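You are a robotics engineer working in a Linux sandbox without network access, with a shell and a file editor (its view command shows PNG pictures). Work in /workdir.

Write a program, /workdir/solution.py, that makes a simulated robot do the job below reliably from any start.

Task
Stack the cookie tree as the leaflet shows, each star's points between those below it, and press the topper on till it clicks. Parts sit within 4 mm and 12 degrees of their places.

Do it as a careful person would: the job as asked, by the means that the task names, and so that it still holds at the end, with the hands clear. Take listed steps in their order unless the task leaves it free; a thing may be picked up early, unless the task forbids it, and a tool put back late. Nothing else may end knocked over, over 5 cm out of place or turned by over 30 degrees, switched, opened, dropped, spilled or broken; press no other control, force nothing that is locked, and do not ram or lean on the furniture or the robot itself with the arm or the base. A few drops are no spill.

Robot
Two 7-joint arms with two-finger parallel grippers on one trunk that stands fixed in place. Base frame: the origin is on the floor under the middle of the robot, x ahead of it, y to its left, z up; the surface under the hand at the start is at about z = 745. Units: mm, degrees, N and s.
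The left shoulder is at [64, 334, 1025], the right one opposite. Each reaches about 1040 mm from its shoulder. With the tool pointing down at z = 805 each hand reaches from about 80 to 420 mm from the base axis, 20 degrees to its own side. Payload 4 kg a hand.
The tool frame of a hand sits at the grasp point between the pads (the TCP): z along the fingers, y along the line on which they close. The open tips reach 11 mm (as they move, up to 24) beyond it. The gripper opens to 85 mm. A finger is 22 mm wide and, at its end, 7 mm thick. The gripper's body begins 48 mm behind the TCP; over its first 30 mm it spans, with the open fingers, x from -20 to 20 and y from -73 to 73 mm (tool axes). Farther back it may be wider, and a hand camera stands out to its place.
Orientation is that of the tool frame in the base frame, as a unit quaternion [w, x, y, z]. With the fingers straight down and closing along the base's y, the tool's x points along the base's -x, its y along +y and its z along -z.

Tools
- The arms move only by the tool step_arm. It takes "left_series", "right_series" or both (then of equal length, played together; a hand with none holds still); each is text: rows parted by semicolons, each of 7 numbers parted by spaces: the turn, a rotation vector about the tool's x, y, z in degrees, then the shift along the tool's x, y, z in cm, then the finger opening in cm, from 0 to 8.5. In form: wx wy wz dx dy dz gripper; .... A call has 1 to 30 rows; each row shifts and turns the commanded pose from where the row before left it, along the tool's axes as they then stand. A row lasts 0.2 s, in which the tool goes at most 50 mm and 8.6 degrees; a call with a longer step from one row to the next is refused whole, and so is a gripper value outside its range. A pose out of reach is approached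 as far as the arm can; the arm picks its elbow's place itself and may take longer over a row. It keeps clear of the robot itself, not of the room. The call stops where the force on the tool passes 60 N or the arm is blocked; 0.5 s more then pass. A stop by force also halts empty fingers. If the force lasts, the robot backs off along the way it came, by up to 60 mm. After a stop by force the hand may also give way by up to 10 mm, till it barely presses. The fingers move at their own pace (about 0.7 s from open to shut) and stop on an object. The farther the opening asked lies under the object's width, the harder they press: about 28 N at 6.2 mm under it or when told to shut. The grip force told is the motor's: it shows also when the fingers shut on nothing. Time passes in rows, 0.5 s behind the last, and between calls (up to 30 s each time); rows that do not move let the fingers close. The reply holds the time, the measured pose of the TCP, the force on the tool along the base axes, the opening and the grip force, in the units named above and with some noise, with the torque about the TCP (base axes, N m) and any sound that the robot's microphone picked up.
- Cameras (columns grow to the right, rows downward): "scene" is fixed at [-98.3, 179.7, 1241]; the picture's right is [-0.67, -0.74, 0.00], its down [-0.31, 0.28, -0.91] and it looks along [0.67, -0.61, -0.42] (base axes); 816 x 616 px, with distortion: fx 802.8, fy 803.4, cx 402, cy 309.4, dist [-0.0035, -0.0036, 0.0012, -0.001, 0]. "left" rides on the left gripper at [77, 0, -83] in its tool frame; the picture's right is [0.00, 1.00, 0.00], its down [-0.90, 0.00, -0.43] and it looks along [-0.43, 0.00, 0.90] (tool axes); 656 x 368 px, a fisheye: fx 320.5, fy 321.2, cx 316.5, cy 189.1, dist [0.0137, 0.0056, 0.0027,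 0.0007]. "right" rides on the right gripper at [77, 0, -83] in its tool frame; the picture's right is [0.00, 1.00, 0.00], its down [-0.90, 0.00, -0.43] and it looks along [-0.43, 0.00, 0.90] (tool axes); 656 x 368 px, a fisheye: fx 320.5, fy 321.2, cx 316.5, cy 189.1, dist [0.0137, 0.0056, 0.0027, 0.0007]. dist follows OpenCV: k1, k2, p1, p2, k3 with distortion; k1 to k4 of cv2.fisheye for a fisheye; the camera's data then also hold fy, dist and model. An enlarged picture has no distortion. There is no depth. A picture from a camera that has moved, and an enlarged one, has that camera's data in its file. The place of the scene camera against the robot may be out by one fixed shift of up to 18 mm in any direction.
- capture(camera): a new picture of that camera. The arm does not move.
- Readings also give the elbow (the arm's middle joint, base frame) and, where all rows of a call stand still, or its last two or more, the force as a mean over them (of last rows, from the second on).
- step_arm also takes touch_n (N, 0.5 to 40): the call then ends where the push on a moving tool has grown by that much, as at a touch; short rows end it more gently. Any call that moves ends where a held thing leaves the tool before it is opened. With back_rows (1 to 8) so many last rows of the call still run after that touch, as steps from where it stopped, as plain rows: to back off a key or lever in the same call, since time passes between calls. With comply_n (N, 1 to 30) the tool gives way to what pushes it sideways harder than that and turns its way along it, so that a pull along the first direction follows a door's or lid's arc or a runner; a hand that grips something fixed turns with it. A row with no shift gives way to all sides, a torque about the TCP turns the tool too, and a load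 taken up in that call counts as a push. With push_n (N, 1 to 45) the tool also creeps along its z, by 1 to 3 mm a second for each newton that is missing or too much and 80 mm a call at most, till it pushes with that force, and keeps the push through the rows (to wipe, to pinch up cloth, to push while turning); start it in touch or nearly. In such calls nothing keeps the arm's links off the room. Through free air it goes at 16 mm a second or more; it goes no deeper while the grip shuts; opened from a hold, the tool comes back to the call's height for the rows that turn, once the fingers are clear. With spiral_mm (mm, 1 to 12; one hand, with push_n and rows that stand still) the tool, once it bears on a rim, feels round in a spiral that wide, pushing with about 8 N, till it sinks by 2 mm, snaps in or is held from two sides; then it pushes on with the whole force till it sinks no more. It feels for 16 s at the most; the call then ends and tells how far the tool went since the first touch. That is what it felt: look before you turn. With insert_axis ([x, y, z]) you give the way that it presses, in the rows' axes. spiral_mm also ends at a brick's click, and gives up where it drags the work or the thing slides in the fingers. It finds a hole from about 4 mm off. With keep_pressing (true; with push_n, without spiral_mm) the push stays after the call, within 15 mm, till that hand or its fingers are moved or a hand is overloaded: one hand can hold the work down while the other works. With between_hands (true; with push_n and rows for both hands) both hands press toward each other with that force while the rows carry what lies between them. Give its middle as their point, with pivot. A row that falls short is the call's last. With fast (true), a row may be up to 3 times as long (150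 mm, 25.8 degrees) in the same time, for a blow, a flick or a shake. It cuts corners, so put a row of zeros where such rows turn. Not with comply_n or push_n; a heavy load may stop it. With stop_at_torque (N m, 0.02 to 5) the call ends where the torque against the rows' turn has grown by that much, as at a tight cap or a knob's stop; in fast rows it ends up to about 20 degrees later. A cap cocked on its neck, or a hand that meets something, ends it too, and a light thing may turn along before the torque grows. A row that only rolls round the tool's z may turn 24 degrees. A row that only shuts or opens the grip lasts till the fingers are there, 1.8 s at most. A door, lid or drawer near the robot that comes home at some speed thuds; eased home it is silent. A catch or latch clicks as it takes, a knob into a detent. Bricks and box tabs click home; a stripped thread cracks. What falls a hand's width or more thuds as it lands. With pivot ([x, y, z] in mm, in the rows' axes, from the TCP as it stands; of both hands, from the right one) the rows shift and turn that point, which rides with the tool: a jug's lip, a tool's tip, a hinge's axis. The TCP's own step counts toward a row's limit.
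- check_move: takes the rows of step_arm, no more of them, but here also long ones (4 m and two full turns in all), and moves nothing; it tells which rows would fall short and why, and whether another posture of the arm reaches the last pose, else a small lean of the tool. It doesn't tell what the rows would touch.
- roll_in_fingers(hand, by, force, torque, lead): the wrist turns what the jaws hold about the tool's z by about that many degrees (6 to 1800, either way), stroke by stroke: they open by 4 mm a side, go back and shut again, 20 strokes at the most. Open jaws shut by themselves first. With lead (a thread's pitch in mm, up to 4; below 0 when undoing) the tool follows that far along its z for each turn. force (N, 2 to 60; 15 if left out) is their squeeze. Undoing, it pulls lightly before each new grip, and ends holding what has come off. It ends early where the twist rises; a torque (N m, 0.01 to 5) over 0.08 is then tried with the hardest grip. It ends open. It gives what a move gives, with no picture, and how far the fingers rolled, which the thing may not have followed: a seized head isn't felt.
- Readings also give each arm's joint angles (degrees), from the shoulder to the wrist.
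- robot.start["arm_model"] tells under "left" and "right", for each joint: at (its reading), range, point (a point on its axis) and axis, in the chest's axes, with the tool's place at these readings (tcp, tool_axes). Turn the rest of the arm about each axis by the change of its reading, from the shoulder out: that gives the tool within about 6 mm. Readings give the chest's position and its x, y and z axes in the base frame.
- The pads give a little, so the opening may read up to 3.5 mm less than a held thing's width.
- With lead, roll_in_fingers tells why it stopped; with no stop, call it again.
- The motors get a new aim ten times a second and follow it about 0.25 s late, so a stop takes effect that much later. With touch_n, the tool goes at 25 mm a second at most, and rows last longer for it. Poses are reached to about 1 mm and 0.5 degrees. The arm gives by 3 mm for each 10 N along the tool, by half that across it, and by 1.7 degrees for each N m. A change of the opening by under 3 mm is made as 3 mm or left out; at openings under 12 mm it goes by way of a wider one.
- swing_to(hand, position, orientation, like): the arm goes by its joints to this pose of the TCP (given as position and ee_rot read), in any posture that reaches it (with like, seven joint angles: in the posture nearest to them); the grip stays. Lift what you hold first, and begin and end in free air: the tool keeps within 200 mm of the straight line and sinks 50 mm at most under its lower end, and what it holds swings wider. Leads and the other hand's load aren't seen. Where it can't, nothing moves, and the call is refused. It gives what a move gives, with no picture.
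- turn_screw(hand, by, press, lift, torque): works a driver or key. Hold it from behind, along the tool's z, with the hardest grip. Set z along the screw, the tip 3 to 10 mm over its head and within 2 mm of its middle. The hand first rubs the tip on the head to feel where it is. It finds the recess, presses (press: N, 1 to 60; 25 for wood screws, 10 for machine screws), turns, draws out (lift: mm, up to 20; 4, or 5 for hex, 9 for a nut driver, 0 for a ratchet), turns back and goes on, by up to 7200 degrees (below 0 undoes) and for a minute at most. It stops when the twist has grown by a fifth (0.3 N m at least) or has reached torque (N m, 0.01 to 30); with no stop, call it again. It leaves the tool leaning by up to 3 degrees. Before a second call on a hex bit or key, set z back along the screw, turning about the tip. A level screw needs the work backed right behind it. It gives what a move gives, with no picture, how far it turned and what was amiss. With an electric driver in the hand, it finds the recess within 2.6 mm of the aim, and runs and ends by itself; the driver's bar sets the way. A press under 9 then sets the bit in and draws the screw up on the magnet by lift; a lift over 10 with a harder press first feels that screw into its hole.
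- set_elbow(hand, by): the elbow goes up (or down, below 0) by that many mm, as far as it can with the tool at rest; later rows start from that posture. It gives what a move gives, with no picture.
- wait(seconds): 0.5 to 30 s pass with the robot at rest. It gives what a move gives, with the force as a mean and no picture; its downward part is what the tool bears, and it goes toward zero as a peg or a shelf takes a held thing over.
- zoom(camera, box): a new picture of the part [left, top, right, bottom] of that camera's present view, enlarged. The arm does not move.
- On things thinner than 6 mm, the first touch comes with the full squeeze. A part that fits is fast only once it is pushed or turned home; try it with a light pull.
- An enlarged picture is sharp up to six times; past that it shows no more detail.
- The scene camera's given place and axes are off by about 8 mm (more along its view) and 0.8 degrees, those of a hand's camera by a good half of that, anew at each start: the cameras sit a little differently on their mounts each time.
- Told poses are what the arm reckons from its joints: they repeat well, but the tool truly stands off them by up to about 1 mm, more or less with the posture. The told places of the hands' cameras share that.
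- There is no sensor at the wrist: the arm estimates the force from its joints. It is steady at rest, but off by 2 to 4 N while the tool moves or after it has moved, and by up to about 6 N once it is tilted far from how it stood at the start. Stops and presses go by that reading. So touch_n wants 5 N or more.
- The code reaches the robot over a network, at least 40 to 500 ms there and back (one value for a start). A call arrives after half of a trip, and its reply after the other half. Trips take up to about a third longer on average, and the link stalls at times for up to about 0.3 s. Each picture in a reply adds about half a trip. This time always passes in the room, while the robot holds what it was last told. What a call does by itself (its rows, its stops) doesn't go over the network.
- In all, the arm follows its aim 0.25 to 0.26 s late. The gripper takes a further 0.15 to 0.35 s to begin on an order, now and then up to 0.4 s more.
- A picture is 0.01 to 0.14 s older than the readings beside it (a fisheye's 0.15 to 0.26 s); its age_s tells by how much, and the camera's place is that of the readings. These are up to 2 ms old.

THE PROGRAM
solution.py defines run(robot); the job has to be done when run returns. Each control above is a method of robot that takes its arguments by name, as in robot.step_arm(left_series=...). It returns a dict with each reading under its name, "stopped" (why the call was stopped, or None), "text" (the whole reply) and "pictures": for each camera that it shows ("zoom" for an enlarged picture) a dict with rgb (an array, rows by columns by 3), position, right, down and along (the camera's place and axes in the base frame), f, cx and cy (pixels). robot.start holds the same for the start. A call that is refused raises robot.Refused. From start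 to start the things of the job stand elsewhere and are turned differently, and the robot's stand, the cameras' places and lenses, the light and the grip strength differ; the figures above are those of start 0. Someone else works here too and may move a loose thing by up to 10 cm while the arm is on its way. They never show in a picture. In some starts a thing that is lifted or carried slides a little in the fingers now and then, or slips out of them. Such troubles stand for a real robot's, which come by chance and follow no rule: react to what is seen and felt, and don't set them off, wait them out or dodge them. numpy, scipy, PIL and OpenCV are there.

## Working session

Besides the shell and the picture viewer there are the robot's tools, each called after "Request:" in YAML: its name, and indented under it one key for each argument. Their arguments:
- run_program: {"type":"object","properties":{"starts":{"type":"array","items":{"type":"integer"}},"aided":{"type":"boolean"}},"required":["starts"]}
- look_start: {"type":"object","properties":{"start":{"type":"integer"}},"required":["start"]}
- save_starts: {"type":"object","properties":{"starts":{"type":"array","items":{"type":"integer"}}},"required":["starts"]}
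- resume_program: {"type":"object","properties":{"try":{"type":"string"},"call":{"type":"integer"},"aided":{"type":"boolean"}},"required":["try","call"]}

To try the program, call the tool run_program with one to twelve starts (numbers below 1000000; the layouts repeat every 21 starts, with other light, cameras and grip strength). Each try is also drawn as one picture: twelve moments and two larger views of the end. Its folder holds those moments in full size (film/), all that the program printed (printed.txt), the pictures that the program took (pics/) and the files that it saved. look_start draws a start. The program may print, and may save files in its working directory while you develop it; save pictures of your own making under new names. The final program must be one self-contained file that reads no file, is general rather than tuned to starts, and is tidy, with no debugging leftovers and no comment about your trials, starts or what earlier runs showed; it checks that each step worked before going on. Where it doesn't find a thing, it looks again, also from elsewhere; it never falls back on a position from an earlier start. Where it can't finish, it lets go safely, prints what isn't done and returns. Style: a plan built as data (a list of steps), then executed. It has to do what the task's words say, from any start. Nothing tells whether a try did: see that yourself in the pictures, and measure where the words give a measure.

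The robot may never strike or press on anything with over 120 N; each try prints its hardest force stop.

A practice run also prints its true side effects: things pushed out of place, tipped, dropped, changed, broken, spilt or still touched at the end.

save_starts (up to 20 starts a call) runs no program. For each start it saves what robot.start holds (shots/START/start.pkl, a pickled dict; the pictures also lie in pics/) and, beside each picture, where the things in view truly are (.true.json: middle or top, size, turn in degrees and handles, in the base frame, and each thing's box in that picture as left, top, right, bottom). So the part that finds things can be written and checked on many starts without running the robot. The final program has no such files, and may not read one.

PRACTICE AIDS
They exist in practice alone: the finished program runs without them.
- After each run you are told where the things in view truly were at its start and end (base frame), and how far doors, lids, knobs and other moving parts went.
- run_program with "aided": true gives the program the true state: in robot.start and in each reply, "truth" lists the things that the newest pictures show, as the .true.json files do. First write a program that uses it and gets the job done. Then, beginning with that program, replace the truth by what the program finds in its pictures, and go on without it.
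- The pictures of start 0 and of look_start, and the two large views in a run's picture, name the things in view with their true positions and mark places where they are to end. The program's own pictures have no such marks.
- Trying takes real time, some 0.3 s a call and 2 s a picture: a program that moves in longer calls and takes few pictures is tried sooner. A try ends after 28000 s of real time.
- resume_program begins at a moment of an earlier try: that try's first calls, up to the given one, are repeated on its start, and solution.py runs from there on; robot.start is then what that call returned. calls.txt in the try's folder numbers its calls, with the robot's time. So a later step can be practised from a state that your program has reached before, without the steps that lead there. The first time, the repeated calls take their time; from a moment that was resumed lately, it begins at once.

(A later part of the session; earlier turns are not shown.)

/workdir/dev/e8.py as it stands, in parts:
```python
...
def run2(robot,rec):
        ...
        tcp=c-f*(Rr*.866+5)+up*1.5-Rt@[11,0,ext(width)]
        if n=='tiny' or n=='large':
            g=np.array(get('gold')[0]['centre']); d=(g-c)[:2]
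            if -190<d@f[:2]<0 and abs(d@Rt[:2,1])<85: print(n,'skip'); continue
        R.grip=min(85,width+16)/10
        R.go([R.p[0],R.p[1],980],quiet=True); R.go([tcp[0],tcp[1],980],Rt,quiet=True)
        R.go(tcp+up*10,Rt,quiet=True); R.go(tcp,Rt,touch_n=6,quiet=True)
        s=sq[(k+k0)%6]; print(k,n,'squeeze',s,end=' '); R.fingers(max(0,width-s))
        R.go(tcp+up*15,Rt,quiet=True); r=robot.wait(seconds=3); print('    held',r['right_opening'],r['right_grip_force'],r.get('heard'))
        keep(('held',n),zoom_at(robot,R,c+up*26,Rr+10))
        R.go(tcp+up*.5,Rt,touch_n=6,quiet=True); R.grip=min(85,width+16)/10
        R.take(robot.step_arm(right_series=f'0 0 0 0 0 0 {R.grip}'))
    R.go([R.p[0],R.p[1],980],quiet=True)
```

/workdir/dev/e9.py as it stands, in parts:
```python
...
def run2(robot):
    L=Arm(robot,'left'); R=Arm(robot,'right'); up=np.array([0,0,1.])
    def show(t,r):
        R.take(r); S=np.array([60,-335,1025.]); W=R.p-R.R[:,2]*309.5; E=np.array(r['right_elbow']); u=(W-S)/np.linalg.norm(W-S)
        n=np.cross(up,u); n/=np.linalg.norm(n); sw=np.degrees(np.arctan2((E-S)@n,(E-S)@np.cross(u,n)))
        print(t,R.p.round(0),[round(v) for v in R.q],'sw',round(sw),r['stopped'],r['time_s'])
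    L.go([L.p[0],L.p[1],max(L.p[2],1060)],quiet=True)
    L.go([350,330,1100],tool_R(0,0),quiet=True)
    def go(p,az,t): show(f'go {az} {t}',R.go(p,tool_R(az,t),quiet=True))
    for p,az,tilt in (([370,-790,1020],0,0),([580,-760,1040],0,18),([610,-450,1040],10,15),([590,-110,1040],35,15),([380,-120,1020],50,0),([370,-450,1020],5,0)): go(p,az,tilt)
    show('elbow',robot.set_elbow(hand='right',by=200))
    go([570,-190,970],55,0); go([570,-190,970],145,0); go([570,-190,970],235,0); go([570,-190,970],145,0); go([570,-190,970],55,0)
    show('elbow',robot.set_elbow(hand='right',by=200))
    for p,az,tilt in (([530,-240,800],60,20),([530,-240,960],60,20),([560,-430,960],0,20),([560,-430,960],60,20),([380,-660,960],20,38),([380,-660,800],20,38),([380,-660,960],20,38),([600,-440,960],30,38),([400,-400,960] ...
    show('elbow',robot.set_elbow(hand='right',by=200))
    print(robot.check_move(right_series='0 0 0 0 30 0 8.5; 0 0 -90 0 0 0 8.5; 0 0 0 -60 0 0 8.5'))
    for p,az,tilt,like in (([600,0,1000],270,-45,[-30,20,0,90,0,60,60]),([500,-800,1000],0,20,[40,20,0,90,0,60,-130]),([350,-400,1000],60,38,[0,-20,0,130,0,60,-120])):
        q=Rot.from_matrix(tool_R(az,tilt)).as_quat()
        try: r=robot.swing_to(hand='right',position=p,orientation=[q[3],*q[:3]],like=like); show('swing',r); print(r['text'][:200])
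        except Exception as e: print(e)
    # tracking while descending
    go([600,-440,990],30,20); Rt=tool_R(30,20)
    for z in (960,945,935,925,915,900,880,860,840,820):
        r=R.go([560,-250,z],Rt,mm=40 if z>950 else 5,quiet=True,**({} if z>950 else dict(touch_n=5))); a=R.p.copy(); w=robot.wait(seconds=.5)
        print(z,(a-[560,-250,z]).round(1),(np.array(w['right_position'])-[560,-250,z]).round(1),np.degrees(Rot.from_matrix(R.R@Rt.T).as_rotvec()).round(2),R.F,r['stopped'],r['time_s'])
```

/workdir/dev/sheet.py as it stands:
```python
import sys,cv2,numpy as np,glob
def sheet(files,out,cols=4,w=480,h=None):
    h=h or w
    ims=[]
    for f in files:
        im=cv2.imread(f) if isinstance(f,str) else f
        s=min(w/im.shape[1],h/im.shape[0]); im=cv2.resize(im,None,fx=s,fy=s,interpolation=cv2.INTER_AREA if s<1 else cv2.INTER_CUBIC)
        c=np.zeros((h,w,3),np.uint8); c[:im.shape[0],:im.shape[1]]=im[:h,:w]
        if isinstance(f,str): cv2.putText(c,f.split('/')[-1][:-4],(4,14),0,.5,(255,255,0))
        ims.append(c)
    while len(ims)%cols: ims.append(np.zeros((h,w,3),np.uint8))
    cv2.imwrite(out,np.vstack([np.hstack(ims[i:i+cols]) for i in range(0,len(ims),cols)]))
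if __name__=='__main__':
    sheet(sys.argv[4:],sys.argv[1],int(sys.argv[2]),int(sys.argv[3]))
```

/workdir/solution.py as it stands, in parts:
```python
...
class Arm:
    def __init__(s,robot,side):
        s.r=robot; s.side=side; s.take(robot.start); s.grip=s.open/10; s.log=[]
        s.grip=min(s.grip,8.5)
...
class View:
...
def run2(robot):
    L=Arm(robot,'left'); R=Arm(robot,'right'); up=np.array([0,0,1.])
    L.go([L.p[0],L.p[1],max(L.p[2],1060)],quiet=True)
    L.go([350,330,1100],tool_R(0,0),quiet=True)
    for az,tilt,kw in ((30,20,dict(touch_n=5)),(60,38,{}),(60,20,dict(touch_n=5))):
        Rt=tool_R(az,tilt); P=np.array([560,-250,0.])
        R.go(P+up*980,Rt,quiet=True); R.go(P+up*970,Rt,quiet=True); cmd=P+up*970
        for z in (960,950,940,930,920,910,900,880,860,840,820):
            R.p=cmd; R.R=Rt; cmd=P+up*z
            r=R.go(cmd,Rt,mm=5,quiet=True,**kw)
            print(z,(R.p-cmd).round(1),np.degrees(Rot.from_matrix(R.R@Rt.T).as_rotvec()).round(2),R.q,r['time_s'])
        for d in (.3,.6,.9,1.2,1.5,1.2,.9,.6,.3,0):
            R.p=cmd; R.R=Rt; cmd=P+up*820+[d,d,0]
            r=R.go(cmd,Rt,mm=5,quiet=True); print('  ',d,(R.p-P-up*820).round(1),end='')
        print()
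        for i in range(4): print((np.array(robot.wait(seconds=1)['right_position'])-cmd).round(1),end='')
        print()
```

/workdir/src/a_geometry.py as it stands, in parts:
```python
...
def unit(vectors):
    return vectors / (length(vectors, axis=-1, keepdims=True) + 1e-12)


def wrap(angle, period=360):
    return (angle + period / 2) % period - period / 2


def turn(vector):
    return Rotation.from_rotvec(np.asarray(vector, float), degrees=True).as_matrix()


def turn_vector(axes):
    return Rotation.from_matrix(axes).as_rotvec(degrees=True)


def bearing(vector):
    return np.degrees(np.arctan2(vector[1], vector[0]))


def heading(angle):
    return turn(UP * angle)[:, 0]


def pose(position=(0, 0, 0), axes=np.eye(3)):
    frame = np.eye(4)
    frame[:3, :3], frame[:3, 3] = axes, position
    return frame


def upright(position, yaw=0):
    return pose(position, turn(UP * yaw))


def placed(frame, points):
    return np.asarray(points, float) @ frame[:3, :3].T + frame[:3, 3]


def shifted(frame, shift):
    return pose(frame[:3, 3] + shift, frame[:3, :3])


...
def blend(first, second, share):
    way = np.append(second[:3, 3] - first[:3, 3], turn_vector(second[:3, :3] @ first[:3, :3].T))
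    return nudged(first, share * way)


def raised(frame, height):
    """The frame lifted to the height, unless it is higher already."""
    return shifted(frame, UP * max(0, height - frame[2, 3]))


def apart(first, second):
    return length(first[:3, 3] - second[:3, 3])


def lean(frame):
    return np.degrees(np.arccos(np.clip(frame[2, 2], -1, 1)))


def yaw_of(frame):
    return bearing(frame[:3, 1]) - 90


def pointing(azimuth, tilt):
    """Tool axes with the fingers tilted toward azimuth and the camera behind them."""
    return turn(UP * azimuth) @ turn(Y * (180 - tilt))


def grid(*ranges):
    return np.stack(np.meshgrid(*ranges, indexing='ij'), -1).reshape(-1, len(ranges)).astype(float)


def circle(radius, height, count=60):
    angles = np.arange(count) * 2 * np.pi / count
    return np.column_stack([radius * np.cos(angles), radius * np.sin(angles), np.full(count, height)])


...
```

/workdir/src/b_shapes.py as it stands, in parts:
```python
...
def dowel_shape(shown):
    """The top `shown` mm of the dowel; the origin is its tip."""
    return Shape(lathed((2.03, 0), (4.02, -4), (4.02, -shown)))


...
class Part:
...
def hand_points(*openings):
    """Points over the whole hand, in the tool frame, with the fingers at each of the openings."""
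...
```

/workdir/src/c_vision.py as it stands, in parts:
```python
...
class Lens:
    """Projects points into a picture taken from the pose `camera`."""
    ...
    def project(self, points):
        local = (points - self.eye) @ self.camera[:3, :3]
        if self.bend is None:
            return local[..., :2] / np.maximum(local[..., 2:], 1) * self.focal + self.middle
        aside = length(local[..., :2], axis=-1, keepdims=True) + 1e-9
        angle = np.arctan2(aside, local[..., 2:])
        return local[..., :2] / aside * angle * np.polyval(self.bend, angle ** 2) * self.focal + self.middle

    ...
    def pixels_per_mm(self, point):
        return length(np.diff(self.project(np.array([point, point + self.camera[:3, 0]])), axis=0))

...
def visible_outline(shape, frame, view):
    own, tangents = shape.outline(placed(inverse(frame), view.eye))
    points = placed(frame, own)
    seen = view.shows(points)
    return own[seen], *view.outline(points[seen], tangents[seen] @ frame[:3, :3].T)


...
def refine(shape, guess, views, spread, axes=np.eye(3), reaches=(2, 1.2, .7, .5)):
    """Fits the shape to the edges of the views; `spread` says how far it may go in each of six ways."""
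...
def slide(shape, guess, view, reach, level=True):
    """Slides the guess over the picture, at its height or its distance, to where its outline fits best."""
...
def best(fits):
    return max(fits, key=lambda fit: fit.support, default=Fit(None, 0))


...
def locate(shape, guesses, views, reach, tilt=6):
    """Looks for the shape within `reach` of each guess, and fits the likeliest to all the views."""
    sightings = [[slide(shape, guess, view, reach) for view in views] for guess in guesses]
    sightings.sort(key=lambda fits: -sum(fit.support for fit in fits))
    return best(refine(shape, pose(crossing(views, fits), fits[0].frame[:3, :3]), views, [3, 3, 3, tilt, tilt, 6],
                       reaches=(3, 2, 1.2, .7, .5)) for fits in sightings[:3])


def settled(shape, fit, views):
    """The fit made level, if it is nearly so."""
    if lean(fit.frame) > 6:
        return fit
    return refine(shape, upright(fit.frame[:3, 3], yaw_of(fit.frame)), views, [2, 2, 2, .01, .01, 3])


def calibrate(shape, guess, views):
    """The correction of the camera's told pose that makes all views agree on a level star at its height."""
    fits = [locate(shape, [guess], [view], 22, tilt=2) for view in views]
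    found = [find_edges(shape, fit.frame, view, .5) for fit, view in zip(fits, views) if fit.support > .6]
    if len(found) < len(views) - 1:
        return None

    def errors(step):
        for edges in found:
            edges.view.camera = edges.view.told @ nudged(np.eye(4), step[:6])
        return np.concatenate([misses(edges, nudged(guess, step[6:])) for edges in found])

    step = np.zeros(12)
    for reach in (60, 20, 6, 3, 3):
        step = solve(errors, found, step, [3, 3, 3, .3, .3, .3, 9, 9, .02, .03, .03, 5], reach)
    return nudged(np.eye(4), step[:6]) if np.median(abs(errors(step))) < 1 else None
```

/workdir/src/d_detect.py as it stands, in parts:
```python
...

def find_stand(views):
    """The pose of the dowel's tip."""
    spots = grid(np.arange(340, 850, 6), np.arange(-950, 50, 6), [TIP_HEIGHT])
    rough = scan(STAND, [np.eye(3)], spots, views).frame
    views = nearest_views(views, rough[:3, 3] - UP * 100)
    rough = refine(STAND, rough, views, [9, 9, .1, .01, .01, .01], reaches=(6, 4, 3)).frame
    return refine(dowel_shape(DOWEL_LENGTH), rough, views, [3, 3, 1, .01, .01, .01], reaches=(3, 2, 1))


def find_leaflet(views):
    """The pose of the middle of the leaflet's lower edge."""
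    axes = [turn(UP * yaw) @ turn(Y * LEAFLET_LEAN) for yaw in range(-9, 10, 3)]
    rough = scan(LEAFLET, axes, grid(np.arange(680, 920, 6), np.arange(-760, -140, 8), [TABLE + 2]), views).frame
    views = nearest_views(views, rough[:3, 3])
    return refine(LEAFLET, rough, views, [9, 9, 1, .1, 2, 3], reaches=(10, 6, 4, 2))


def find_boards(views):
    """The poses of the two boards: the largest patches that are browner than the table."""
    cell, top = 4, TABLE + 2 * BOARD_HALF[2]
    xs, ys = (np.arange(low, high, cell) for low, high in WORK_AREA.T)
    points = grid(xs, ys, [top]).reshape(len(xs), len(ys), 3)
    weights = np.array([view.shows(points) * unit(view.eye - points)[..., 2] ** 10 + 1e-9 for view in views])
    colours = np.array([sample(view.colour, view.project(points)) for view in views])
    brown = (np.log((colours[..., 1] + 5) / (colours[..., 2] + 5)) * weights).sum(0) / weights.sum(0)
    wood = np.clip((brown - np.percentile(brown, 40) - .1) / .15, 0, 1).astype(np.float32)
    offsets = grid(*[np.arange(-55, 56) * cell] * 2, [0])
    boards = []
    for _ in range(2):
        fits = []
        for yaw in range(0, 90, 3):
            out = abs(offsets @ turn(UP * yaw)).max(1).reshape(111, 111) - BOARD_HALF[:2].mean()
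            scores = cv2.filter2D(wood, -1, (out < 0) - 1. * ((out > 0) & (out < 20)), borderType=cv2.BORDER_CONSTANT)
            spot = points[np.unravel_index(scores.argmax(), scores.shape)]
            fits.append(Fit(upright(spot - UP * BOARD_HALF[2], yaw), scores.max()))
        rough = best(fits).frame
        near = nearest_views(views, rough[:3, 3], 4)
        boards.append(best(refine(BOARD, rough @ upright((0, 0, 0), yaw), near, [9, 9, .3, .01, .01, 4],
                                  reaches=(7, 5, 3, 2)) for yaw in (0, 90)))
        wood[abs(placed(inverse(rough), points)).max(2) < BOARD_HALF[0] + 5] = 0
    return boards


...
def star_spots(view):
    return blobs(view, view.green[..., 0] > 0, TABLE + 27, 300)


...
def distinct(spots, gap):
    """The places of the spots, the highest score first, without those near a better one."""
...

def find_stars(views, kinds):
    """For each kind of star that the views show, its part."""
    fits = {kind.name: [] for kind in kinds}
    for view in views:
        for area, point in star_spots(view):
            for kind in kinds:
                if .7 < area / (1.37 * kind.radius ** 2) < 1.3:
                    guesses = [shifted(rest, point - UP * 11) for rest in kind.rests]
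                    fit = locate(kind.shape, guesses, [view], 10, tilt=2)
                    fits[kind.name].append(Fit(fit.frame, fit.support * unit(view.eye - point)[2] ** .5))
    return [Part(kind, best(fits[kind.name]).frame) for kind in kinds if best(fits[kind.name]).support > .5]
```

```bash
cd /workdir && python3 - <<'EOF'
p='src/d_detect.py'; s=open(p).read()
s=s[:s.index('def find_stars(')]
open(p,'w').write(s)
EOF
cat > src/e_arm.py <<'EOF'
# ---------------------------------------------------------------- the arm and its camera

SHOULDER = np.array([60., -335., 1025.])
UPPER_ARM, FOREARM, WRIST_TO_TCP = 420., 314., 309.5

Posture = namedtuple('Posture', 'span bearing bend roll')


class Trouble(Exception):
    """Something did not go as it should; the step may be tried again."""


def posture(hand):
    """How the right arm, with its elbow up, stands to bring the hand to this pose."""
    wrist = placed(hand, UP * -WRIST_TO_TCP) - SHOULDER
    span, along = length(wrist), unit(wrist)
    cosine = min(1, (UPPER_ARM ** 2 + span ** 2 - FOREARM ** 2) / (2 * UPPER_ARM * span))
    elbow = UPPER_ARM * (cosine * along + np.sqrt(1 - cosine ** 2) * unit(UP - along * along[2]))
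    forearm = unit(wrist - elbow) @ hand[:3, :3]
    return Posture(span, bearing(wrist), np.degrees(np.arccos(forearm[2])), bearing(forearm))


def strain(hand):
    """0 for an easy pose of the right arm; from 1 on a joint is too near its limit."""
    span, _, bend, roll = posture(hand)
    return max(0, (span - 660) / 60, (330 - span) / 65, (bend - 95) / 17, (35 - bend) / 20, (abs(roll) - 140) / 28)


def swing_between(start, goal):
    """The turn about the vertical from one pose to the other that keeps the wrist off its end stop."""
    before, after = posture(start), posture(goal)
    expected = after.roll - before.roll + after.bearing - before.bearing
    return expected + wrap(yaw_of(goal) - yaw_of(start) - expected)


def way(start, goal, swing=0, stride=40, twist=8):
    """Poses along the straight line to the goal, turning about the vertical by `swing` and for the rest."""
    rest = turn_vector((turn(UP * swing) @ start[:3, :3]).T @ goal[:3, :3])
    count = int(max(apart(start, goal) / stride, (abs(swing) + length(rest)) / twist)) + 1
    return [pose(start[:3, 3] + share * (goal - start)[:3, 3], turn(UP * swing * share) @ start[:3, :3] @ turn(rest * share))
            for share in np.arange(1, count + 1) / count]


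class Arm:
    """One arm, moved through poses. `hand` is where it is, `aim` where it was last sent."""

    def __init__(self, robot, side):
        self.robot, self.side = robot, side
        self.read(robot.start)
        self.aim, self.grip = self.hand, WIDE_OPEN

    def read(self, reply):
        axes = Rotation.from_quat(np.roll(reply[f'{self.side}_ee_rot'], -1)).as_matrix()
        self.hand = pose(reply[f'{self.side}_position'], axes)
        self.opening = reply[f'{self.side}_opening']
        self.heard = str(reply.get('heard', ''))

    def series(self, poses):
        steps = [inverse(before) @ after for before, after in zip([self.aim, *poses], poses)]
        rows = [(*turn_vector(step[:3, :3]), *step[:3, 3] / 10, self.grip / 10) for step in steps]
        return {f'{self.side}_series': '; '.join(' '.join(f'{value:.4f}' for value in row) for row in rows)}

    def follow(self, poses, **options):
        """Runs through the poses, and tells why if it did not get to their end."""
        for first in range(0, len(poses), 30):
            batch = poses[first:first + 30]
            reply = self.robot.step_arm(**self.series(batch), **options)
            self.read(reply)
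            if reply['stopped'] or apart(self.hand, batch[-1]) > 4:
                self.aim = self.hand
                return reply['stopped'] or 'the arm fell short'
            self.aim = blend(batch[-1], self.hand, .25)
        return None

    def move(self, *poses, **options):
        stopped = self.follow([*poses, poses[-1]], **options)
        if stopped:
            raise Trouble(stopped)

    def glide(self, goal, stride=25):
        self.move(*way(self.aim, goal, stride=stride, twist=5))

    def feel(self, goal, force=8, stride=10):
        """Goes to the goal slowly, and tells whether a touch ended the move early."""
        return bool(self.follow(way(self.aim, goal, stride=stride, twist=2) + [goal], touch_n=force))

    def set_grip(self, opening):
        self.grip = min(opening, WIDE_OPEN)
        self.follow([self.aim])

    def press(self, force):
        self.follow([self.aim] * 6, push_n=force)
        self.aim = self.hand

    def reaches(self, poses):
        thinned = poses[::-1][::len(poses) // 12 + 1][::-1]
        return 'fall short' not in self.robot.check_move(**self.series(thinned))['text']


class Camera:
    """The camera on an arm's hand; `correction` takes its told pose to its true one."""

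    def __init__(self, arm):
        self.arm, self.picture = arm, arm.robot.start['pictures'][arm.side]
        self.told_mount, self.count = inverse(arm.hand) @ self.told(self.picture), 0
        self.correction = np.eye(4)

    @staticmethod
    def told(picture):
        axes = np.column_stack([picture[name] for name in ('right', 'down', 'along')])
        return pose(picture['position'], Rotation.from_matrix(axes).as_matrix())

    @property
    def mount(self):
        return self.told_mount @ self.correction

    def view(self, picture):
        told = self.told(picture)
        self.count += 1
        self.told_mount = blend(self.told_mount, inverse(self.arm.hand) @ told, 1 / self.count)
        return View(picture, told, self.correction, told @ inverse(self.told_mount), self.arm.opening)

    def capture(self):
        return self.view(self.arm.robot.capture(camera=self.arm.side)['pictures'][self.arm.side])

    def zoom(self, points, margin):
        """An enlarged picture of the points and of `margin` mm around them."""
        lens, middle = Lens(self.picture, self.arm.hand @ self.mount), np.mean(points, 0)
        pixels = lens.project(points)
        half = max(55, np.ptp(pixels, axis=0).max() / 2 + margin * lens.pixels_per_mm(middle))
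        half = np.minimum(half, lens.size / 2)
        centre = np.clip((pixels.min(0) + pixels.max(0)) / 2, half, lens.size - half)
        box = [int(value) for value in (*(centre - half), *(centre + half))]
        return self.view(self.arm.robot.zoom(camera=self.arm.side, box=box)['pictures']['zoom'])

    def facing(self, point, axes, distance):
        """The hand's pose, in these axes, that has the point in the middle of the picture."""
        return pose(point - axes @ placed(self.mount, UP * distance), axes)


EOF
cat > src/f_scene.py <<'EOF'
# ---------------------------------------------------------------- what stands where, and room for the hand

SAFE_HEIGHT = TIP_HEIGHT + 20
MARGINS = {12: 0, 7: 1, 4: 2.5, 2: 5}


class Relief:
    """The height of what stands on each square mm of the table, everything widened by a margin."""
    CORNER, SIZE = np.array([0, -1400]), np.array([1200, 1900])

    def __init__(self, solids, margin):
        self.heights = np.full(self.SIZE[::-1], TABLE, np.float32)
        for solid in sorted(solids, key=lambda solid: solid[:, 2].max()):
            hull, top = cv2.convexHull(self.cells(solid)), float(solid[:, 2].max())
            cv2.fillConvexPoly(self.heights, hull, top)
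            cv2.polylines(self.heights, [hull], True, top, 2 * margin)

    def cells(self, points):
        return (points[:, :2] - self.CORNER).round().clip(0, self.SIZE - 1).astype(np.int32)

    def under(self, points):
        columns, rows = self.cells(points).T
        return self.heights[rows, columns]

    def room(self, points):
        """How far the points could sink before one of them touches something."""
        return (points[:, 2] - self.under(points)).min()

    def hides(self, point, eye):
        return self.room(point + unit(eye - point) * np.arange(0, length(eye - point), 2)[:, None]) < 0


class Scene:
    """The fixtures, the parts stacked so far and the loose parts, as they were last seen."""

    def __init__(self):
        self.tip = self.leaflet = None
        self.boards, self.loose, self.tree = [], [], []

    @property
    def stacked_height(self):
        return sum(part.kind.height for part in self.tree)

    def seat(self, kind, yaw):
        """Where a part of this kind comes to lie as the next one on the dowel."""
        return upright(self.tip + UP * (self.stacked_height + kind.foot - DOWEL_LENGTH), yaw)

    def seat_yaws(self, kind):
        """Stars go between the points below. For the others this puts the fingers where there is room."""
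        stars = [yaw_of(part.frame) for part in self.tree if part.kind.radius > MINT.radius]
        if not stars:
            first = yaw_of(self.leaflet) + 90
        elif kind is TOPPER:
            first = stars[0]
        else:
            first = stars[-1] + (0 if kind is MINT else 30)
        return first + np.arange(0, 360, 60)

    def move_tree(self, tip):
        for part in self.tree:
            part.frame = shifted(part.frame, tip - self.tip)
        self.tip = tip

    def tall_solids(self, without=None):
        solids = [solid for part in self.tree + self.loose if part is not without for solid in part.solids]
        if self.tip is not None:
            solids += [circle(4, 0, 12) + self.tip, *[placed(self.leaflet, strip) for strip in LEAFLET_STRIPS]]
        return solids

    def relief(self, margin, without=None):
        solids = [placed(board, BOARD.solids[0]) for board in self.boards]
        if self.tip is not None:
            solids.append(circle(STAND_RADIUS, -DOWEL_LENGTH) + self.tip)
        return Relief(solids + self.tall_solids(without), margin)


class Planner:
    """Rates poses of the hand by the room around it and by the strain on the arm."""

    def __init__(self, scene, without=None):
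        self.reliefs = {margin: scene.relief(margin, without) for margin in MARGINS}

    def cost(self, hand, grip):
        """Infinite unless the hand can come down to this pose from above and work its fingers there."""
        if hand[2, 2] > -.3:
            return np.inf
        effort = max(strain(hand), strain(raised(hand, SAFE_HEIGHT + 50)))
        if effort >= 1:
            return np.inf
        points = placed(hand, hand_points(grip.width, min(grip.width + FINGER_GAP, WIDE_OPEN)))
        crowding = next((cost for margin, cost in MARGINS.items() if self.reliefs[margin].room(points) > .7), np.inf)
        return crowding + 3 * effort + abs(wrap(posture(hand).roll + 120)) / 100

    def placings(self, scene, kind, grip, held):
        """Cost and seat of each way to put the part, held so, on the tree; the best first."""
        seats = [scene.seat(kind, yaw) for yaw in scene.seat_yaws(kind)]
        rated = [(self.cost(seat @ inverse(held), grip), seat) for seat in seats]
        return sorted([option for option in rated if option[0] < np.inf], key=lambda option: option[0])


def grasps(scene, kind):
    """The ways (part, its frame as the grip needs it, grip) to take a part of this kind; the best first."""
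    planner, options = Planner(scene), []
    costs = [min([cost for cost, _ in planner.placings(scene, kind, grip, inverse(grip.hand))], default=50)
             for grip in kind.grips]
    for part in [part for part in scene.loose if part.kind is kind]:
        planner = Planner(scene, without=part)
        for frame in [part.frame @ symmetry for symmetry in kind.turns]:
            options += [(planner.cost(frame @ grip.hand, grip) + grip.cost + cost, part, frame, grip)
                        for grip, cost in zip(kind.grips, costs)]
    return [option[1:] for option in sorted(options, key=lambda option: option[0]) if option[0] < np.inf]


EOF
cat > src/g_job.py <<'EOF'
# ---------------------------------------------------------------- the job

PARKED = pose((350, 330, 1100), pointing(0, 0))
SURVEY = [pose(position, pointing(azimuth, tilt)) for position, azimuth, tilt in (
    ((370, -450, 1020), 5, 0), ((370, -790, 1020), 0, 0), ((580, -760, 1040), 0, 18),
    ((610, -450, 1040), 10, 15), ((590, -110, 1040), 35, 15), ((380, -120, 1020), 50, 0))]
CALIBRATION = [(40, (0, 0, 130)), (40, (10, 55, 70)), (40, (10, -55, 70)), (40, (50, 0, 70)),
               (130, (20, 0, 80)), (220, (20, 0, 80))]
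CLEAR_SIGHT = .6


class Job:
    def __init__(self, robot):
        self.left, self.arm = Arm(robot, 'left'), Arm(robot, 'right')
        self.camera, self.scene = Camera(self.arm), Scene()
        self.part = self.grip = self.held = None
        self.surveys = 0

    # ---- getting about

    def body(self):
        """Points of the hand and of what it holds, in the tool frame."""
        points = [hand_points(self.arm.grip)]
        if self.part:
            points += [placed(self.held, solid) for solid in self.part.kind.solids]
        return np.vstack(points)

    def route(self, goal):
        """The ways up, across above everything, and down to the goal."""
        start, swing = self.arm.aim, swing_between(self.arm.aim, goal)
        relief, body = self.scene.relief(15), self.body()
        floor = TABLE if apart(start, goal) < 130 and abs(swing) < 15 else SAFE_HEIGHT
        height = -np.inf
        for step in [start, *way(start, goal, swing, stride=15, twist=5)]:
            points = placed(step, body)
            height = max(height, step[2, 3] - min(relief.room(points) - 10, points[:, 2].min() - floor))
        above, beyond = raised(start, height), raised(goal, height)
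        stride, twist = (25, 6) if self.part else (40, 8)
        return way(start, above, stride=stride), way(above, beyond, swing, stride, twist), way(beyond, goal)

    def travel(self, goal):
        up, across, _ = self.route(goal)
        self.arm.move(*up, up[-1], *across)
        if apart(across[-1], goal) > .5 and self.arm.feel(goal, stride=20):
            raise Trouble('something was in the way of the hand')

    def can_reach(self, goal):
        return self.arm.reaches([step for leg in self.route(goal) for step in leg])

    def rise(self):
        lowest = placed(self.arm.aim, self.body())[:, 2].min()
        self.arm.follow(way(self.arm.aim, shifted(self.arm.aim, UP * max(0, SAFE_HEIGHT + 40 - lowest)), stride=20))

    def park_left_arm(self):
        above = raised(self.left.aim, 1060)
        self.left.move(*way(self.left.aim, above), *way(above, PARKED))

    # ---- looking

    def survey(self):
        """Wide pictures of the whole table, each time from slightly other places."""
        offset = heading(130 * self.surveys) * min(self.surveys, 1) * 25
        self.surveys += 1
        views = []
        for hand in SURVEY:
            self.travel(shifted(hand, offset))
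            views.append(self.camera.capture())
        return views

    def find_fixtures(self, views):
        stand, leaflet = find_stand(views), find_leaflet(views)
        if min(stand.support, leaflet.support) < .25:
            raise Trouble('the stand or the leaflet was not found')
        self.scene.leaflet = leaflet.frame
        self.scene.boards = [board.frame for board in find_boards(views) if board.support > .25]
        self.scene.move_tree(stand.frame[:3, 3])

    def calibrate_camera(self):
        """Looks at the giant star from six sides to learn how the camera sits on the hand."""
        views, giant = self.survey(), STARS[0]
        self.find_fixtures(views)
        spots = distinct([spot for view in views for spot in star_spots(view)], 45)
        if not spots:
            raise Trouble('no star was found')
        middle, close_ups = spots[0] - UP * 11, []
        self.scene.loose = [Part(giant, pose(middle))]
        for azimuth, offset in CALIBRATION:
            azimuth += bearing(middle - SHOULDER)
            hand = pose(placed(upright(middle + UP * 5, azimuth), offset), pointing(azimuth, 0))
            self.travel(shifted(hand, UP * max(0, 15 - self.scene.relief(30).room(placed(hand, self.body())))))
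            close_ups.append(self.camera.zoom(middle + circle(giant.radius, 11, 12), 18))
        rough = locate(giant.shape, [shifted(rest, middle) for rest in giant.rests], close_ups[:1], 25, tilt=2).frame
        correction = calibrate(giant.shape, upright([*rough[:2, 3], middle[2]], yaw_of(rough)), close_ups)
        if correction is None:
            raise Trouble('the pictures of the giant star do not agree')
        self.camera.correction, self.scene.loose = correction, []

    def vantages(self, point):
        """Two poses of the hand above everything that show the point from different sides."""
        relief, options = self.scene.relief(10), []
        for azimuth, tilt in grid(range(20, 350, 25), (0, 15, 30)):
            hand = self.camera.facing(point, pointing(azimuth + bearing(point - SHOULDER), tilt), 100)
            eye = placed(hand, self.camera.mount[:3, 3])
            lowest = placed(hand, self.body())[:, 2].min()
            hand = shifted(hand, (eye - point) * (SAFE_HEIGHT + 1 - lowest) / (eye - point)[2])
            eye = placed(hand, self.camera.mount[:3, 3])
            if strain(hand) < 1 and relief.room(placed(hand, self.body())) > 15:
                hidden = relief.hides(point + unit(eye - point) * 45, eye)
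                options.append((strain(hand) + tilt / 30 + abs(swing_between(self.arm.aim, hand)) / 150 + 5 * hidden, hand, eye))
        options.sort(key=lambda option: option[0])
        others = [hand for _, hand, eye in options if length(eye - options[0][2]) > 90]
        return [options[0][1], others[0]] if others else []

    def inspect(self, point, kinds):
        """Looks closely at a spot, and gives the part that lies there if it is of one of the kinds."""
        views, size = [], max(kind.radius for kind in kinds)
        for hand in self.vantages(point):
            self.travel(hand)
            views.append(self.camera.zoom(point + circle(size, 0, 12), 22))
        if not views:
            return None
        ground = np.append(point[:2], self.scene.relief(1).under(point[None]))
        fits = [locate(kind.shape, [shifted(rest, ground) for rest in kind.rests], views, 22) for kind in kinds]
        kind, fit = max(zip(kinds, fits), key=lambda pair: pair[1].support)
        return Part(kind, settled(kind.shape, fit, views).frame) if fit.support > CLEAR_SIGHT else None

    def missing(self, kinds):
        """Those of the kinds, each as often as it is still needed, that are not on the tree nor known to lie about."""
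        needed = [kind.name for kind in STACK]
        for part in self.scene.tree + self.scene.loose:
            needed.remove(part.kind.name)
        return [kind for kind in kinds if kind.name in needed]

    def map_table(self):
        """Finds the fixtures and all loose parts. Parts that still show where they were are kept."""
        views, known = self.survey(), self.scene.loose
        self.find_fixtures(views)
        self.scene.loose = []
        for spots_in, kinds, gap in ((star_spots, STARS, 45), (topper_spots, [TOPPER], 35), (mint_spots, [MINT], 18)):
            cover = Relief(self.scene.tall_solids(), 3)
            spots = [(score * (.5 if cover.hides(point, view.eye) else 1), point) for view in views for score, point in spots_in(view)]
            for point in distinct(spots, gap)[:12]:
                wanted = self.missing(kinds)
                if not wanted:
                    break
                still = [part for part in known if part.kind.name in [kind.name for kind in wanted] and length((part.frame[:3, 3] - point)[:2]) < 6]
                part = still[0] if still else self.inspect(point, wanted)
                if part and all(apart(part.frame, other.frame) > 11 for other in self.scene.loose + self.scene.tree):
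                    self.scene.loose.append(part)

    def look_at(self, kind, frame, margin):
        return self.camera.zoom(placed(frame, np.vstack(kind.solids)), margin)

    def check_hold(self):
        """Measures how the part sits in the fingers now, and gives the picture that showed it."""
        kind = self.part.kind
        view = self.look_at(kind, self.arm.hand @ self.held, 10)
        guess, axes = view.hand @ self.held, view.hand[:3, :3]
        fit = refine(kind.shape, guess, [view], [1, 1, 1, 1, 1.5, 1], axes)
        if fit.support < .8:
            pivoted = [view.hand @ pose(axes=turn(Y * angle)) @ self.held for angle in range(-30, 31, 5)]
            slid = sorted((slide(kind.shape, guess, view, 10, level=False) for guess in pivoted), key=lambda fit: -fit.support)
            fit = best([fit, *[refine(kind.shape, guess.frame, [view], [6, 2, 6, 2, 6, 2], axes, (3, 2, 1.2, .7, .5)) for guess in slid[:3]]])
        if fit.support < .5 or abs(self.arm.opening - self.grip.width) > 5:
            raise Trouble(f'the {kind.name} is not in the fingers')
        self.held = inverse(view.hand) @ fit.frame
        return view

    def find_dowel(self, hand):
        """Measures the dowel's tip from two places beside the given pose of the hand."""
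        shown = min(40, DOWEL_LENGTH - self.scene.stacked_height - 4)
        views = []
        for side in (1, -1):
            self.travel(shifted(hand, hand[:3, 1] * side * 30))
            views.append(self.camera.zoom(self.scene.tip - np.outer([0, shown], UP), 16))
        fit = locate(dowel_shape(shown), [pose(self.scene.tip)], views, 14, tilt=.2)
        if fit.support < .5 or abs(fit.frame[2, 3] - TIP_HEIGHT) > 4:
            raise Trouble('the dowel is not where it was')
        self.scene.move_tree(fit.frame[:3, 3])

    # ---- handling the parts

    def pick(self, kind):
        part, frame, grip = next((option for option in grasps(self.scene, kind)[:12]
                                  if self.can_reach(option[1] @ option[2].hand)), (None,) * 3)
        if part is None:
            raise Trouble(f'no {kind.name} was found that the hand can take')
        self.scene.loose.remove(part)
        self.arm.grip = min(grip.width + FINGER_GAP, WIDE_OPEN)
        hand, relief = frame @ grip.hand, self.scene.relief(15)
        aside = max((shifted(hand, UP * 80 + hand[:3, 1] * side) for side in (-30, 30)),
                    key=lambda frame: min(relief.room(placed(frame, self.body())), 20) - strain(frame))
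        self.travel(aside)
        views = [self.look_at(kind, frame, 14)]
        frame = self.follow_up(kind, frame, views, 10)
        self.arm.glide(shifted(frame @ grip.hand, UP * 80))
        if self.arm.feel(shifted(frame @ grip.hand, UP * 6), force=6):
            raise Trouble(f'the hand met something on its way to the {kind.name}')
        views.append(self.look_at(kind, frame, 8))
        frame = self.follow_up(kind, frame, views, 4)
        self.arm.feel(frame @ grip.hand, force=6, stride=3)
        self.arm.set_grip(grip.width - grip.squeeze)
        self.part, self.grip, self.held = part, grip, inverse(self.arm.hand) @ frame
        self.arm.glide(shifted(self.arm.aim, UP * 20), stride=7)
        self.check_hold()

    def follow_up(self, kind, frame, views, reach):
        """The pose of a part that the newest of the views must show near `frame`."""
        seen = slide(kind.shape, frame, views[-1], reach).frame
        fit = refine(kind.shape, seen, views, [2, 2, 1.5, 2, 2, 4], reaches=(3, 2, 1.2, .7, .5))
        if fit.support < CLEAR_SIGHT:
            raise Trouble(f'the {kind.name} is not where it was')
        return settled(kind.shape, fit, views).frame

    def over(self, seat, height):
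        """The hand's pose that holds the part in line with its seat, its underside so high above the tip."""
        position = self.scene.tip + UP * (height + self.part.kind.foot)
        return pose(position, seat[:3, :3]) @ inverse(self.held)

    def bring_to_dowel(self):
        """Lines the part up just above the dowel, and gives the seat that it is bound for."""
        placings = Planner(self.scene).placings(self.scene, self.part.kind, self.grip, self.held)
        seat = next((seat for _, seat in placings if self.can_reach(self.over(seat, 60))), None)
        if seat is None:
            raise Trouble(f'the {self.part.kind.name} cannot go on the dowel as it is held')
        self.find_dowel(self.over(seat, 60))
        self.arm.glide(self.over(seat, 20))
        self.check_hold()
        self.arm.glide(self.over(seat, 4), stride=8)
        return seat

    def thread(self, seat):
        """Lowers the part down the dowel in stages, looking after each whether it still sits well."""
        bottom = self.scene.stacked_height + .5 - DOWEL_LENGTH
        for height in np.linspace(-14, bottom, int((-14 - bottom) / 60) + 2):
            touched = self.arm.feel(self.over(seat, height), force=6, stride=5)
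            self.check_hold()
            now = self.arm.hand @ self.held
            if apart(now, self.over(seat, height) @ self.held) > 3 or touched and height > bottom:
                raise Trouble(f'the {self.part.kind.name} caught on the dowel')

    def release(self):
        self.arm.set_grip(self.grip.width + FINGER_GAP)
        self.part = None
        self.arm.glide(shifted(self.arm.aim, UP * 12 - self.arm.aim[:3, 2] * 25), stride=10)

    def confirm_seated(self, kind, seat):
        seat = self.scene.seat(kind, yaw_of(seat))
        view = self.look_at(kind, seat, 10)
        fit = refine(kind.shape, slide(kind.shape, seat, view, 3).frame, [view], [1, 1, 1, 1, 1, 5])
        if fit.support < .5 or apart(fit.frame, seat) > 3.5 or lean(fit.frame) > 6:
            raise Trouble(f'the {kind.name} is not on its seat')
        self.scene.tree.append(Part(kind, self.scene.seat(kind, yaw_of(fit.frame))))

    def stack(self, kind):
        self.pick(kind)
        seat = self.bring_to_dowel()
        self.thread(seat)
        self.release()
        self.confirm_seated(kind, seat)

    def press_on(self, kind):
        self.pick(kind)
        seat = self.bring_to_dowel()
        self.arm.feel(self.over(seat, -16), force=6, stride=3)
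        if (self.arm.hand @ self.held)[2, 3] > self.scene.tip[2] - 9:
            raise Trouble('the topper missed the dowel')
        for force in (24, 32):
            self.arm.press(force)
            if 'snap' in self.arm.heard or 'click' in self.arm.heard:
                break
        else:
            raise Trouble('the topper did not click')
        self.release()
        self.confirm_seated(kind, seat)

    def set_down(self):
        """Lays what the hand holds on a free patch of the table."""
        self.arm.set_grip(WIDE_OPEN)
        self.part = None

    def recover(self):
        self.rise()
        if self.part:
            self.set_down()
        self.arm.set_grip(WIDE_OPEN)

    def clear_hands(self):
        self.rise()
        self.travel(SURVEY[0])


# ---------------------------------------------------------------- the plan

Step = namedtuple('Step', 'what action arguments')

STACK = [kind for star in STARS for kind in (star, MINT)] + [TOPPER]
PLAN = [
    Step('park the left arm', Job.park_left_arm, ()),
    Step('calibrate the camera', Job.calibrate_camera, ()),
    Step('find the parts', Job.map_table, ()),
    *[Step(f'stack part {number}, the {kind.name}', Job.stack, (kind,)) for number, kind in enumerate(STACK[:-1], 1)],
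    Step('press the topper on', Job.press_on, (TOPPER,)),
    Step('clear the hands', Job.clear_hands, ()),
]
TRIES = 3


def carry_out(job, step):
    for attempt in range(TRIES):
        try:
            if attempt:
                job.recover()
                if step.arguments:
                    job.map_table()
            step.action(job, *step.arguments)
            return True
        except Trouble as trouble:
            print(f'{step.what}: {trouble}')
    return False


def run(robot):
    job = Job(robot)
    for number, step in enumerate(PLAN):
        if not carry_out(job, step):
            job.recover()
            print('Not done:', '; '.join(step.what for step in PLAN[number:]))
            return
    print('The cookie tree is done.')
EOF
cat > dev/hooks.py <<'EOF'


# ======== dev hooks
import sys, os, time, pickle, traceback
np.set_printoptions(precision=1, suppress=True, linewidth=220)
_S = dict(t=0, n=0, pic=0, truth=None, call=0)
def _log(*a): print(f"[{_S['t']:6.1f} c{_S['call']}]", *a, file=_S['f'], flush=True)
def _fr(f): return None if f is None else f"{f[:3,3]} y{yaw_of(f):.1f} l{lean(f):.1f}"
def _draw(view, shape, frame, tag):
    im = view.colour[..., ::-1].astype(np.uint8).copy()
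    if frame is not None:
        for p in visible_outline(shape, frame, view)[1]: cv2.circle(im, tuple(np.round(p * 16).astype(int)), 16, (255, 255, 0), -1, cv2.LINE_AA, 4)
    cv2.putText(im, tag, (4, im.shape[0] - 8), 0, .8, (255, 255, 255), 2)
    cv2.imwrite(f'o{view.index:03d}.jpg', im)
class _Robot:
    def __init__(s, r): s.r = r; s.start = r.start; s.Refused = r.Refused
    def __getattr__(s, name):
        def call(**k):
            r = getattr(s.r, name)(**k); _S['call'] += 1
            _S['t'] = r.get('time_s', _S['t']); _S['truth'] = r.get('truth') or _S['truth']
            if name == 'check_move':
                if 'short' in r['text']: _log('  check_move', r['text'][:300])
            elif 'right_position' in r:
                o = {a: b for a, b in k.items() if 'series' not in a}
                _log('   .', name, sum(v.count(';') + 1 for a, v in k.items() if 'series' in a), o or '', r['right_position'], 'F', r['right_wrist_force'], 'op', r['right_opening'], r['right_grip_force'], 'q', [round(q) for q in r['right_joint angles']], r.get('heard') or '', 'STOP ' + r['stopped'] if r['stopped'] else '')
            return r
        return call
def _wrap(owner, name, after=None, before=None):
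    f = globals()[name] if owner is None else getattr(owner, name)
    def g(*a, **k):
        if before: before(*a, **k)
        r = f(*a, **k)
        if after: after(r, *a, **k)
        return r
    if owner is None: globals()[name] = g
    else: setattr(owner, name, g)
def _true(frame, name=''):
    T = [t for t in _S['truth'] or [] if name in t['name'] and 'board' not in t['name']]
    if not T or frame is None: return ''
    t = min(T, key=lambda t: length(frame[:3, 3] - t['centre'])); return f"| {t['name'][:9]} {t['centre']} y{t['yaw']} t{t['tilt']}"
def _view(v, cam, pic):
    _S['pic'] += 1; v.index = _S['pic']; _S['views'].append((v.index, v.hand, cam.correction, cam.arm.opening, _S['truth']))
def _refine(fit, shape, guess, views, *a, **k):
    for v in views:
        if fit.support >= getattr(v, 'bestsup', (0, None))[0] - .1 or v.bestsup[1] != [w.index for w in views]:
            v.bestsup = fit.support, [w.index for w in views]; _S['pend'][v.index] = (v, shape, fit)
    _S['last'] = fit
def _flush():
    for i, (v, shape, fit) in _S['pend'].items(): _draw(v, shape, fit.frame, f'{i} {fit.support:.2f}')
    _S['pend'] = {}
_wrap(Camera, 'view', _view); _wrap(None, 'refine', _refine); _wrap(Arm, 'follow', before=lambda *a, **k: _flush())
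_wrap(None, 'locate', lambda r, sh, g, views, *a, **k: _log('  locate', type(sh).__name__, [v.index for v in views], f'{r.support:.2f}', _fr(r.frame)))
_wrap(None, 'calibrate', lambda r, *a: _log('calibration', None if r is None else (r[:3, 3], turn_vector(r[:3, :3]))))
_wrap(None, 'find_stand', lambda r, *a: _log('stand', f'{r.support:.2f}', _fr(r.frame)))
_wrap(None, 'find_leaflet', lambda r, *a: _log('leaflet', f'{r.support:.2f}', _fr(r.frame)))
_wrap(None, 'find_boards', lambda r, *a: _log('boards', [(round(float(b.support), 2), _fr(b.frame)) for b in r]))
_wrap(None, 'grasps', lambda r, sc, kind: _log('grasps', kind.name, len(r), r and (_fr(r[0][1]), 'hand', _fr(r[0][1] @ r[0][2].hand), 'cost', r[0][2].cost)))
_wrap(Job, 'inspect', lambda r, j, p, kinds: _log('inspect', p, r and (r.kind.name, _fr(r.frame)), r and _true(r.frame)))
_wrap(Job, 'follow_up', lambda r, j, kind, fr, views, reach: _log('follow_up', [v.index for v in views], f"{_S['last'].support:.2f}", _fr(r), 'moved', (r - fr)[:3, 3], _true(r)))
def _hold(r, j):
    d = j.held @ inverse(_S['held']); w = r.hand @ j.held
    _log('hold', r.index, f"{_S['last'].support:.2f}", 'change', (j.held - _S['held'])[:3, 3], turn_vector(d[:3, :3]), 'vs plan', (j.held - inverse(j.grip.hand))[:3, 3], 'world', _fr(w), _true(w))
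_wrap(Job, 'check_hold', _hold, lambda j: _S.update(held=j.held))
_wrap(Job, 'find_dowel', lambda r, j, h: _log('dowel', j.scene.tip, 'hand', _fr(h), _true(pose(j.scene.tip), 'marble')))
_wrap(Job, 'confirm_seated', lambda r, j, kind, seat: _log('SEATED', kind.name, _S['pic'], f"{_S['last'].support:.2f}", (_S['last'].frame - j.scene.tree[-1].frame)[:3, 3], f"dyaw {wrap(yaw_of(_S['last'].frame) - yaw_of(seat)):.1f}", _true(_S['last'].frame)))
_wrap(None, 'carry_out', before=lambda j, s: _log('=====', s.what, f"(real {time.time() - _S['t0']:.0f})"))
_wrap(Trouble, '__init__', before=lambda s, m: _log('TROUBLE', m, 'pic', _S['pic'], 'last fit', _S.get('last') and (round(float(_S['last'].support), 2), _fr(_S['last'].frame))))
_run = run
def run(robot):
    _S.update(f=open('log.txt', 'w'), t0=time.time(), views=[], pend={})
    try: _run(_Robot(robot))
    except Exception: _log(traceback.format_exc()); raise
    finally: _flush(); pickle.dump(_S['views'], open('views.pkl', 'wb'))
EOF
cat > build.sh <<'EOF'
#!/bin/sh
cd /workdir; if [ "$1" = final ]; then cat src/*.py > solution.py; else cat src/*.py dev/hooks.py > solution.py; fi
python3 -c "import solution" && wc -l solution.py
EOF
chmod +x build.sh; ./build.sh; cat > dev/t11.py <<'EOF'
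exec(open('/workdir/dev/lib.py').read())
import re
for l in open(glob.glob('runs/012*/log.txt')[0]):
    m=re.match(r'go (\S+) (\S+) \[(.*?)\] \[(.*?)\]',l)
    if m:
        h=pose([float(v) for v in m[3].split()],pointing(float(m[1]),float(m[2]))); print(m[1],m[2],m[3],m[4].split(',')[4:],np.array(posture(h)),round(strain(h),2))
print([round(strain(h),2) for h in SURVEY], len(hand_points(25,40)))
EOF
python3 dev/t11.py
```

```text
1361 solution.py
0 0  369. -790. 1020. [' -20', ' 86', ' -110'] [ 628.67  -55.82   82.48 -124.18] 0
0 18  580. -761. 1040. [' -34', ' 82', ' -124'] [ 676.21  -45.11   77.94 -133.58] 0.27
10 15  611. -450. 1038. [' -22', ' 67', ' -141'] [ 580.36  -15.27   64.35 -152.43] 0.44
35 15  590. -110. 1040. [' -14', ' 65', ' -157'] [ 588.45   21.09   64.31 -164.82] 0.89
50 0  380. -120. 1020. [' -3', ' 70', ' -159'] [ 491.27   33.9    70.31 -163.9 ] 0.85
5 0  370. -452. 1021. [' -4', ' 69', ' -149'] [ 450.69  -20.68   68.96 -154.32] 0.51
55 0  570. -190.  970. [' -11', ' 73', ' -132'] [ 588.13   15.87   72.18 -140.87] 0.03
145 0  570. -191.  969. [' 1', ' 72', ' -51'] [587.45  15.77  71.99 -50.77] 0
235 0  569. -189.  971. [' 13', ' 73', ' 30'] [587.94  16.    72.27  39.  ] 0
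145 0  571. -190.  970. [' 0', ' 72', ' -50'] [589.    15.84  72.28 -50.84] 0
55 0  570. -190.  969. [' -12', ' 73', ' -131'] [ 587.7    15.87   72.02 -140.87] 0.03
60 20  531. -241.  800. [' -31', ' 24', ' -92'] [423.23   0.32  26.84 -84.25] 0.41
60 20  529. -240.  959. [' -23', ' 50', ' -106'] [ 472.95    0.46   49.65 -106.84] 0
0 20  560. -429.  959. [' -21', ' 39', ' -148'] [ 463.4   -13.41   37.83 -161.49] 0.77
60 20  560. -430.  960. [' -24', ' 63', ' -86'] [534.53 -22.66  62.5  -86.98] 0
20 38  382. -660.  961. [' -49', ' 63', ' -59'] [452.8  -69.88  59.49 -62.74] 0
20 38  380. -662.  800. [' -64', ' 47', ' -34'] [417.16 -70.23  44.11 -35.99] 0
20 38  380. -659.  960. [' -49', ' 63', ' -59'] [450.91 -70.09  59.4  -62.36] 0
30 38  600. -441.  960. [' -53', ' 42', ' -83'] [461.65 -28.22  41.36 -83.93] 0
70 38  400. -400.  961. [' -37', ' 68', ' -47'] [409.21 -41.61  67.79 -46.75] 0
70 38  401. -399.  799. [' -47', ' 44', ' -27'] [368.07 -41.39  46.68 -22.29] 0
70 38  399. -400.  961. [' -37', ' 67', ' -47'] [408.54 -41.71  67.79 -46.66] 0
35 38 800. -31. 962. [' -36', ' 39', ' -142'] [ 641.55   18.44   36.72 -152.99] 0.46
35 38 801. -32. 801. [' -41', ' 20', ' -129'] [ 616.47   18.32   19.19 -135.68] 0.79
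35 38 799. -28. 957. [' -36', ' 40', ' -142'] [ 640.17   18.74   35.97 -153.09] 0.47
30 38  600. -438.  959. [' -52', ' 40', ' -83'] [459.97 -27.87  40.97 -83.85] 0
30 20  599. -441.  991. [' -15', ' 54', ' -124'] [ 539.74  -19.56   55.59 -121.57] 0
[np.float64(0.52), 0, np.float64(0.26), np.float64(0.44), np.float64(0.89), np.float64(0.85)] 8836
```

```bash
cd /workdir && sed -i 's|(35 - bend) / 20|(28 - bend) / 18|' src/e_arm.py && ./build.sh
```

```text
1361 solution.py
```

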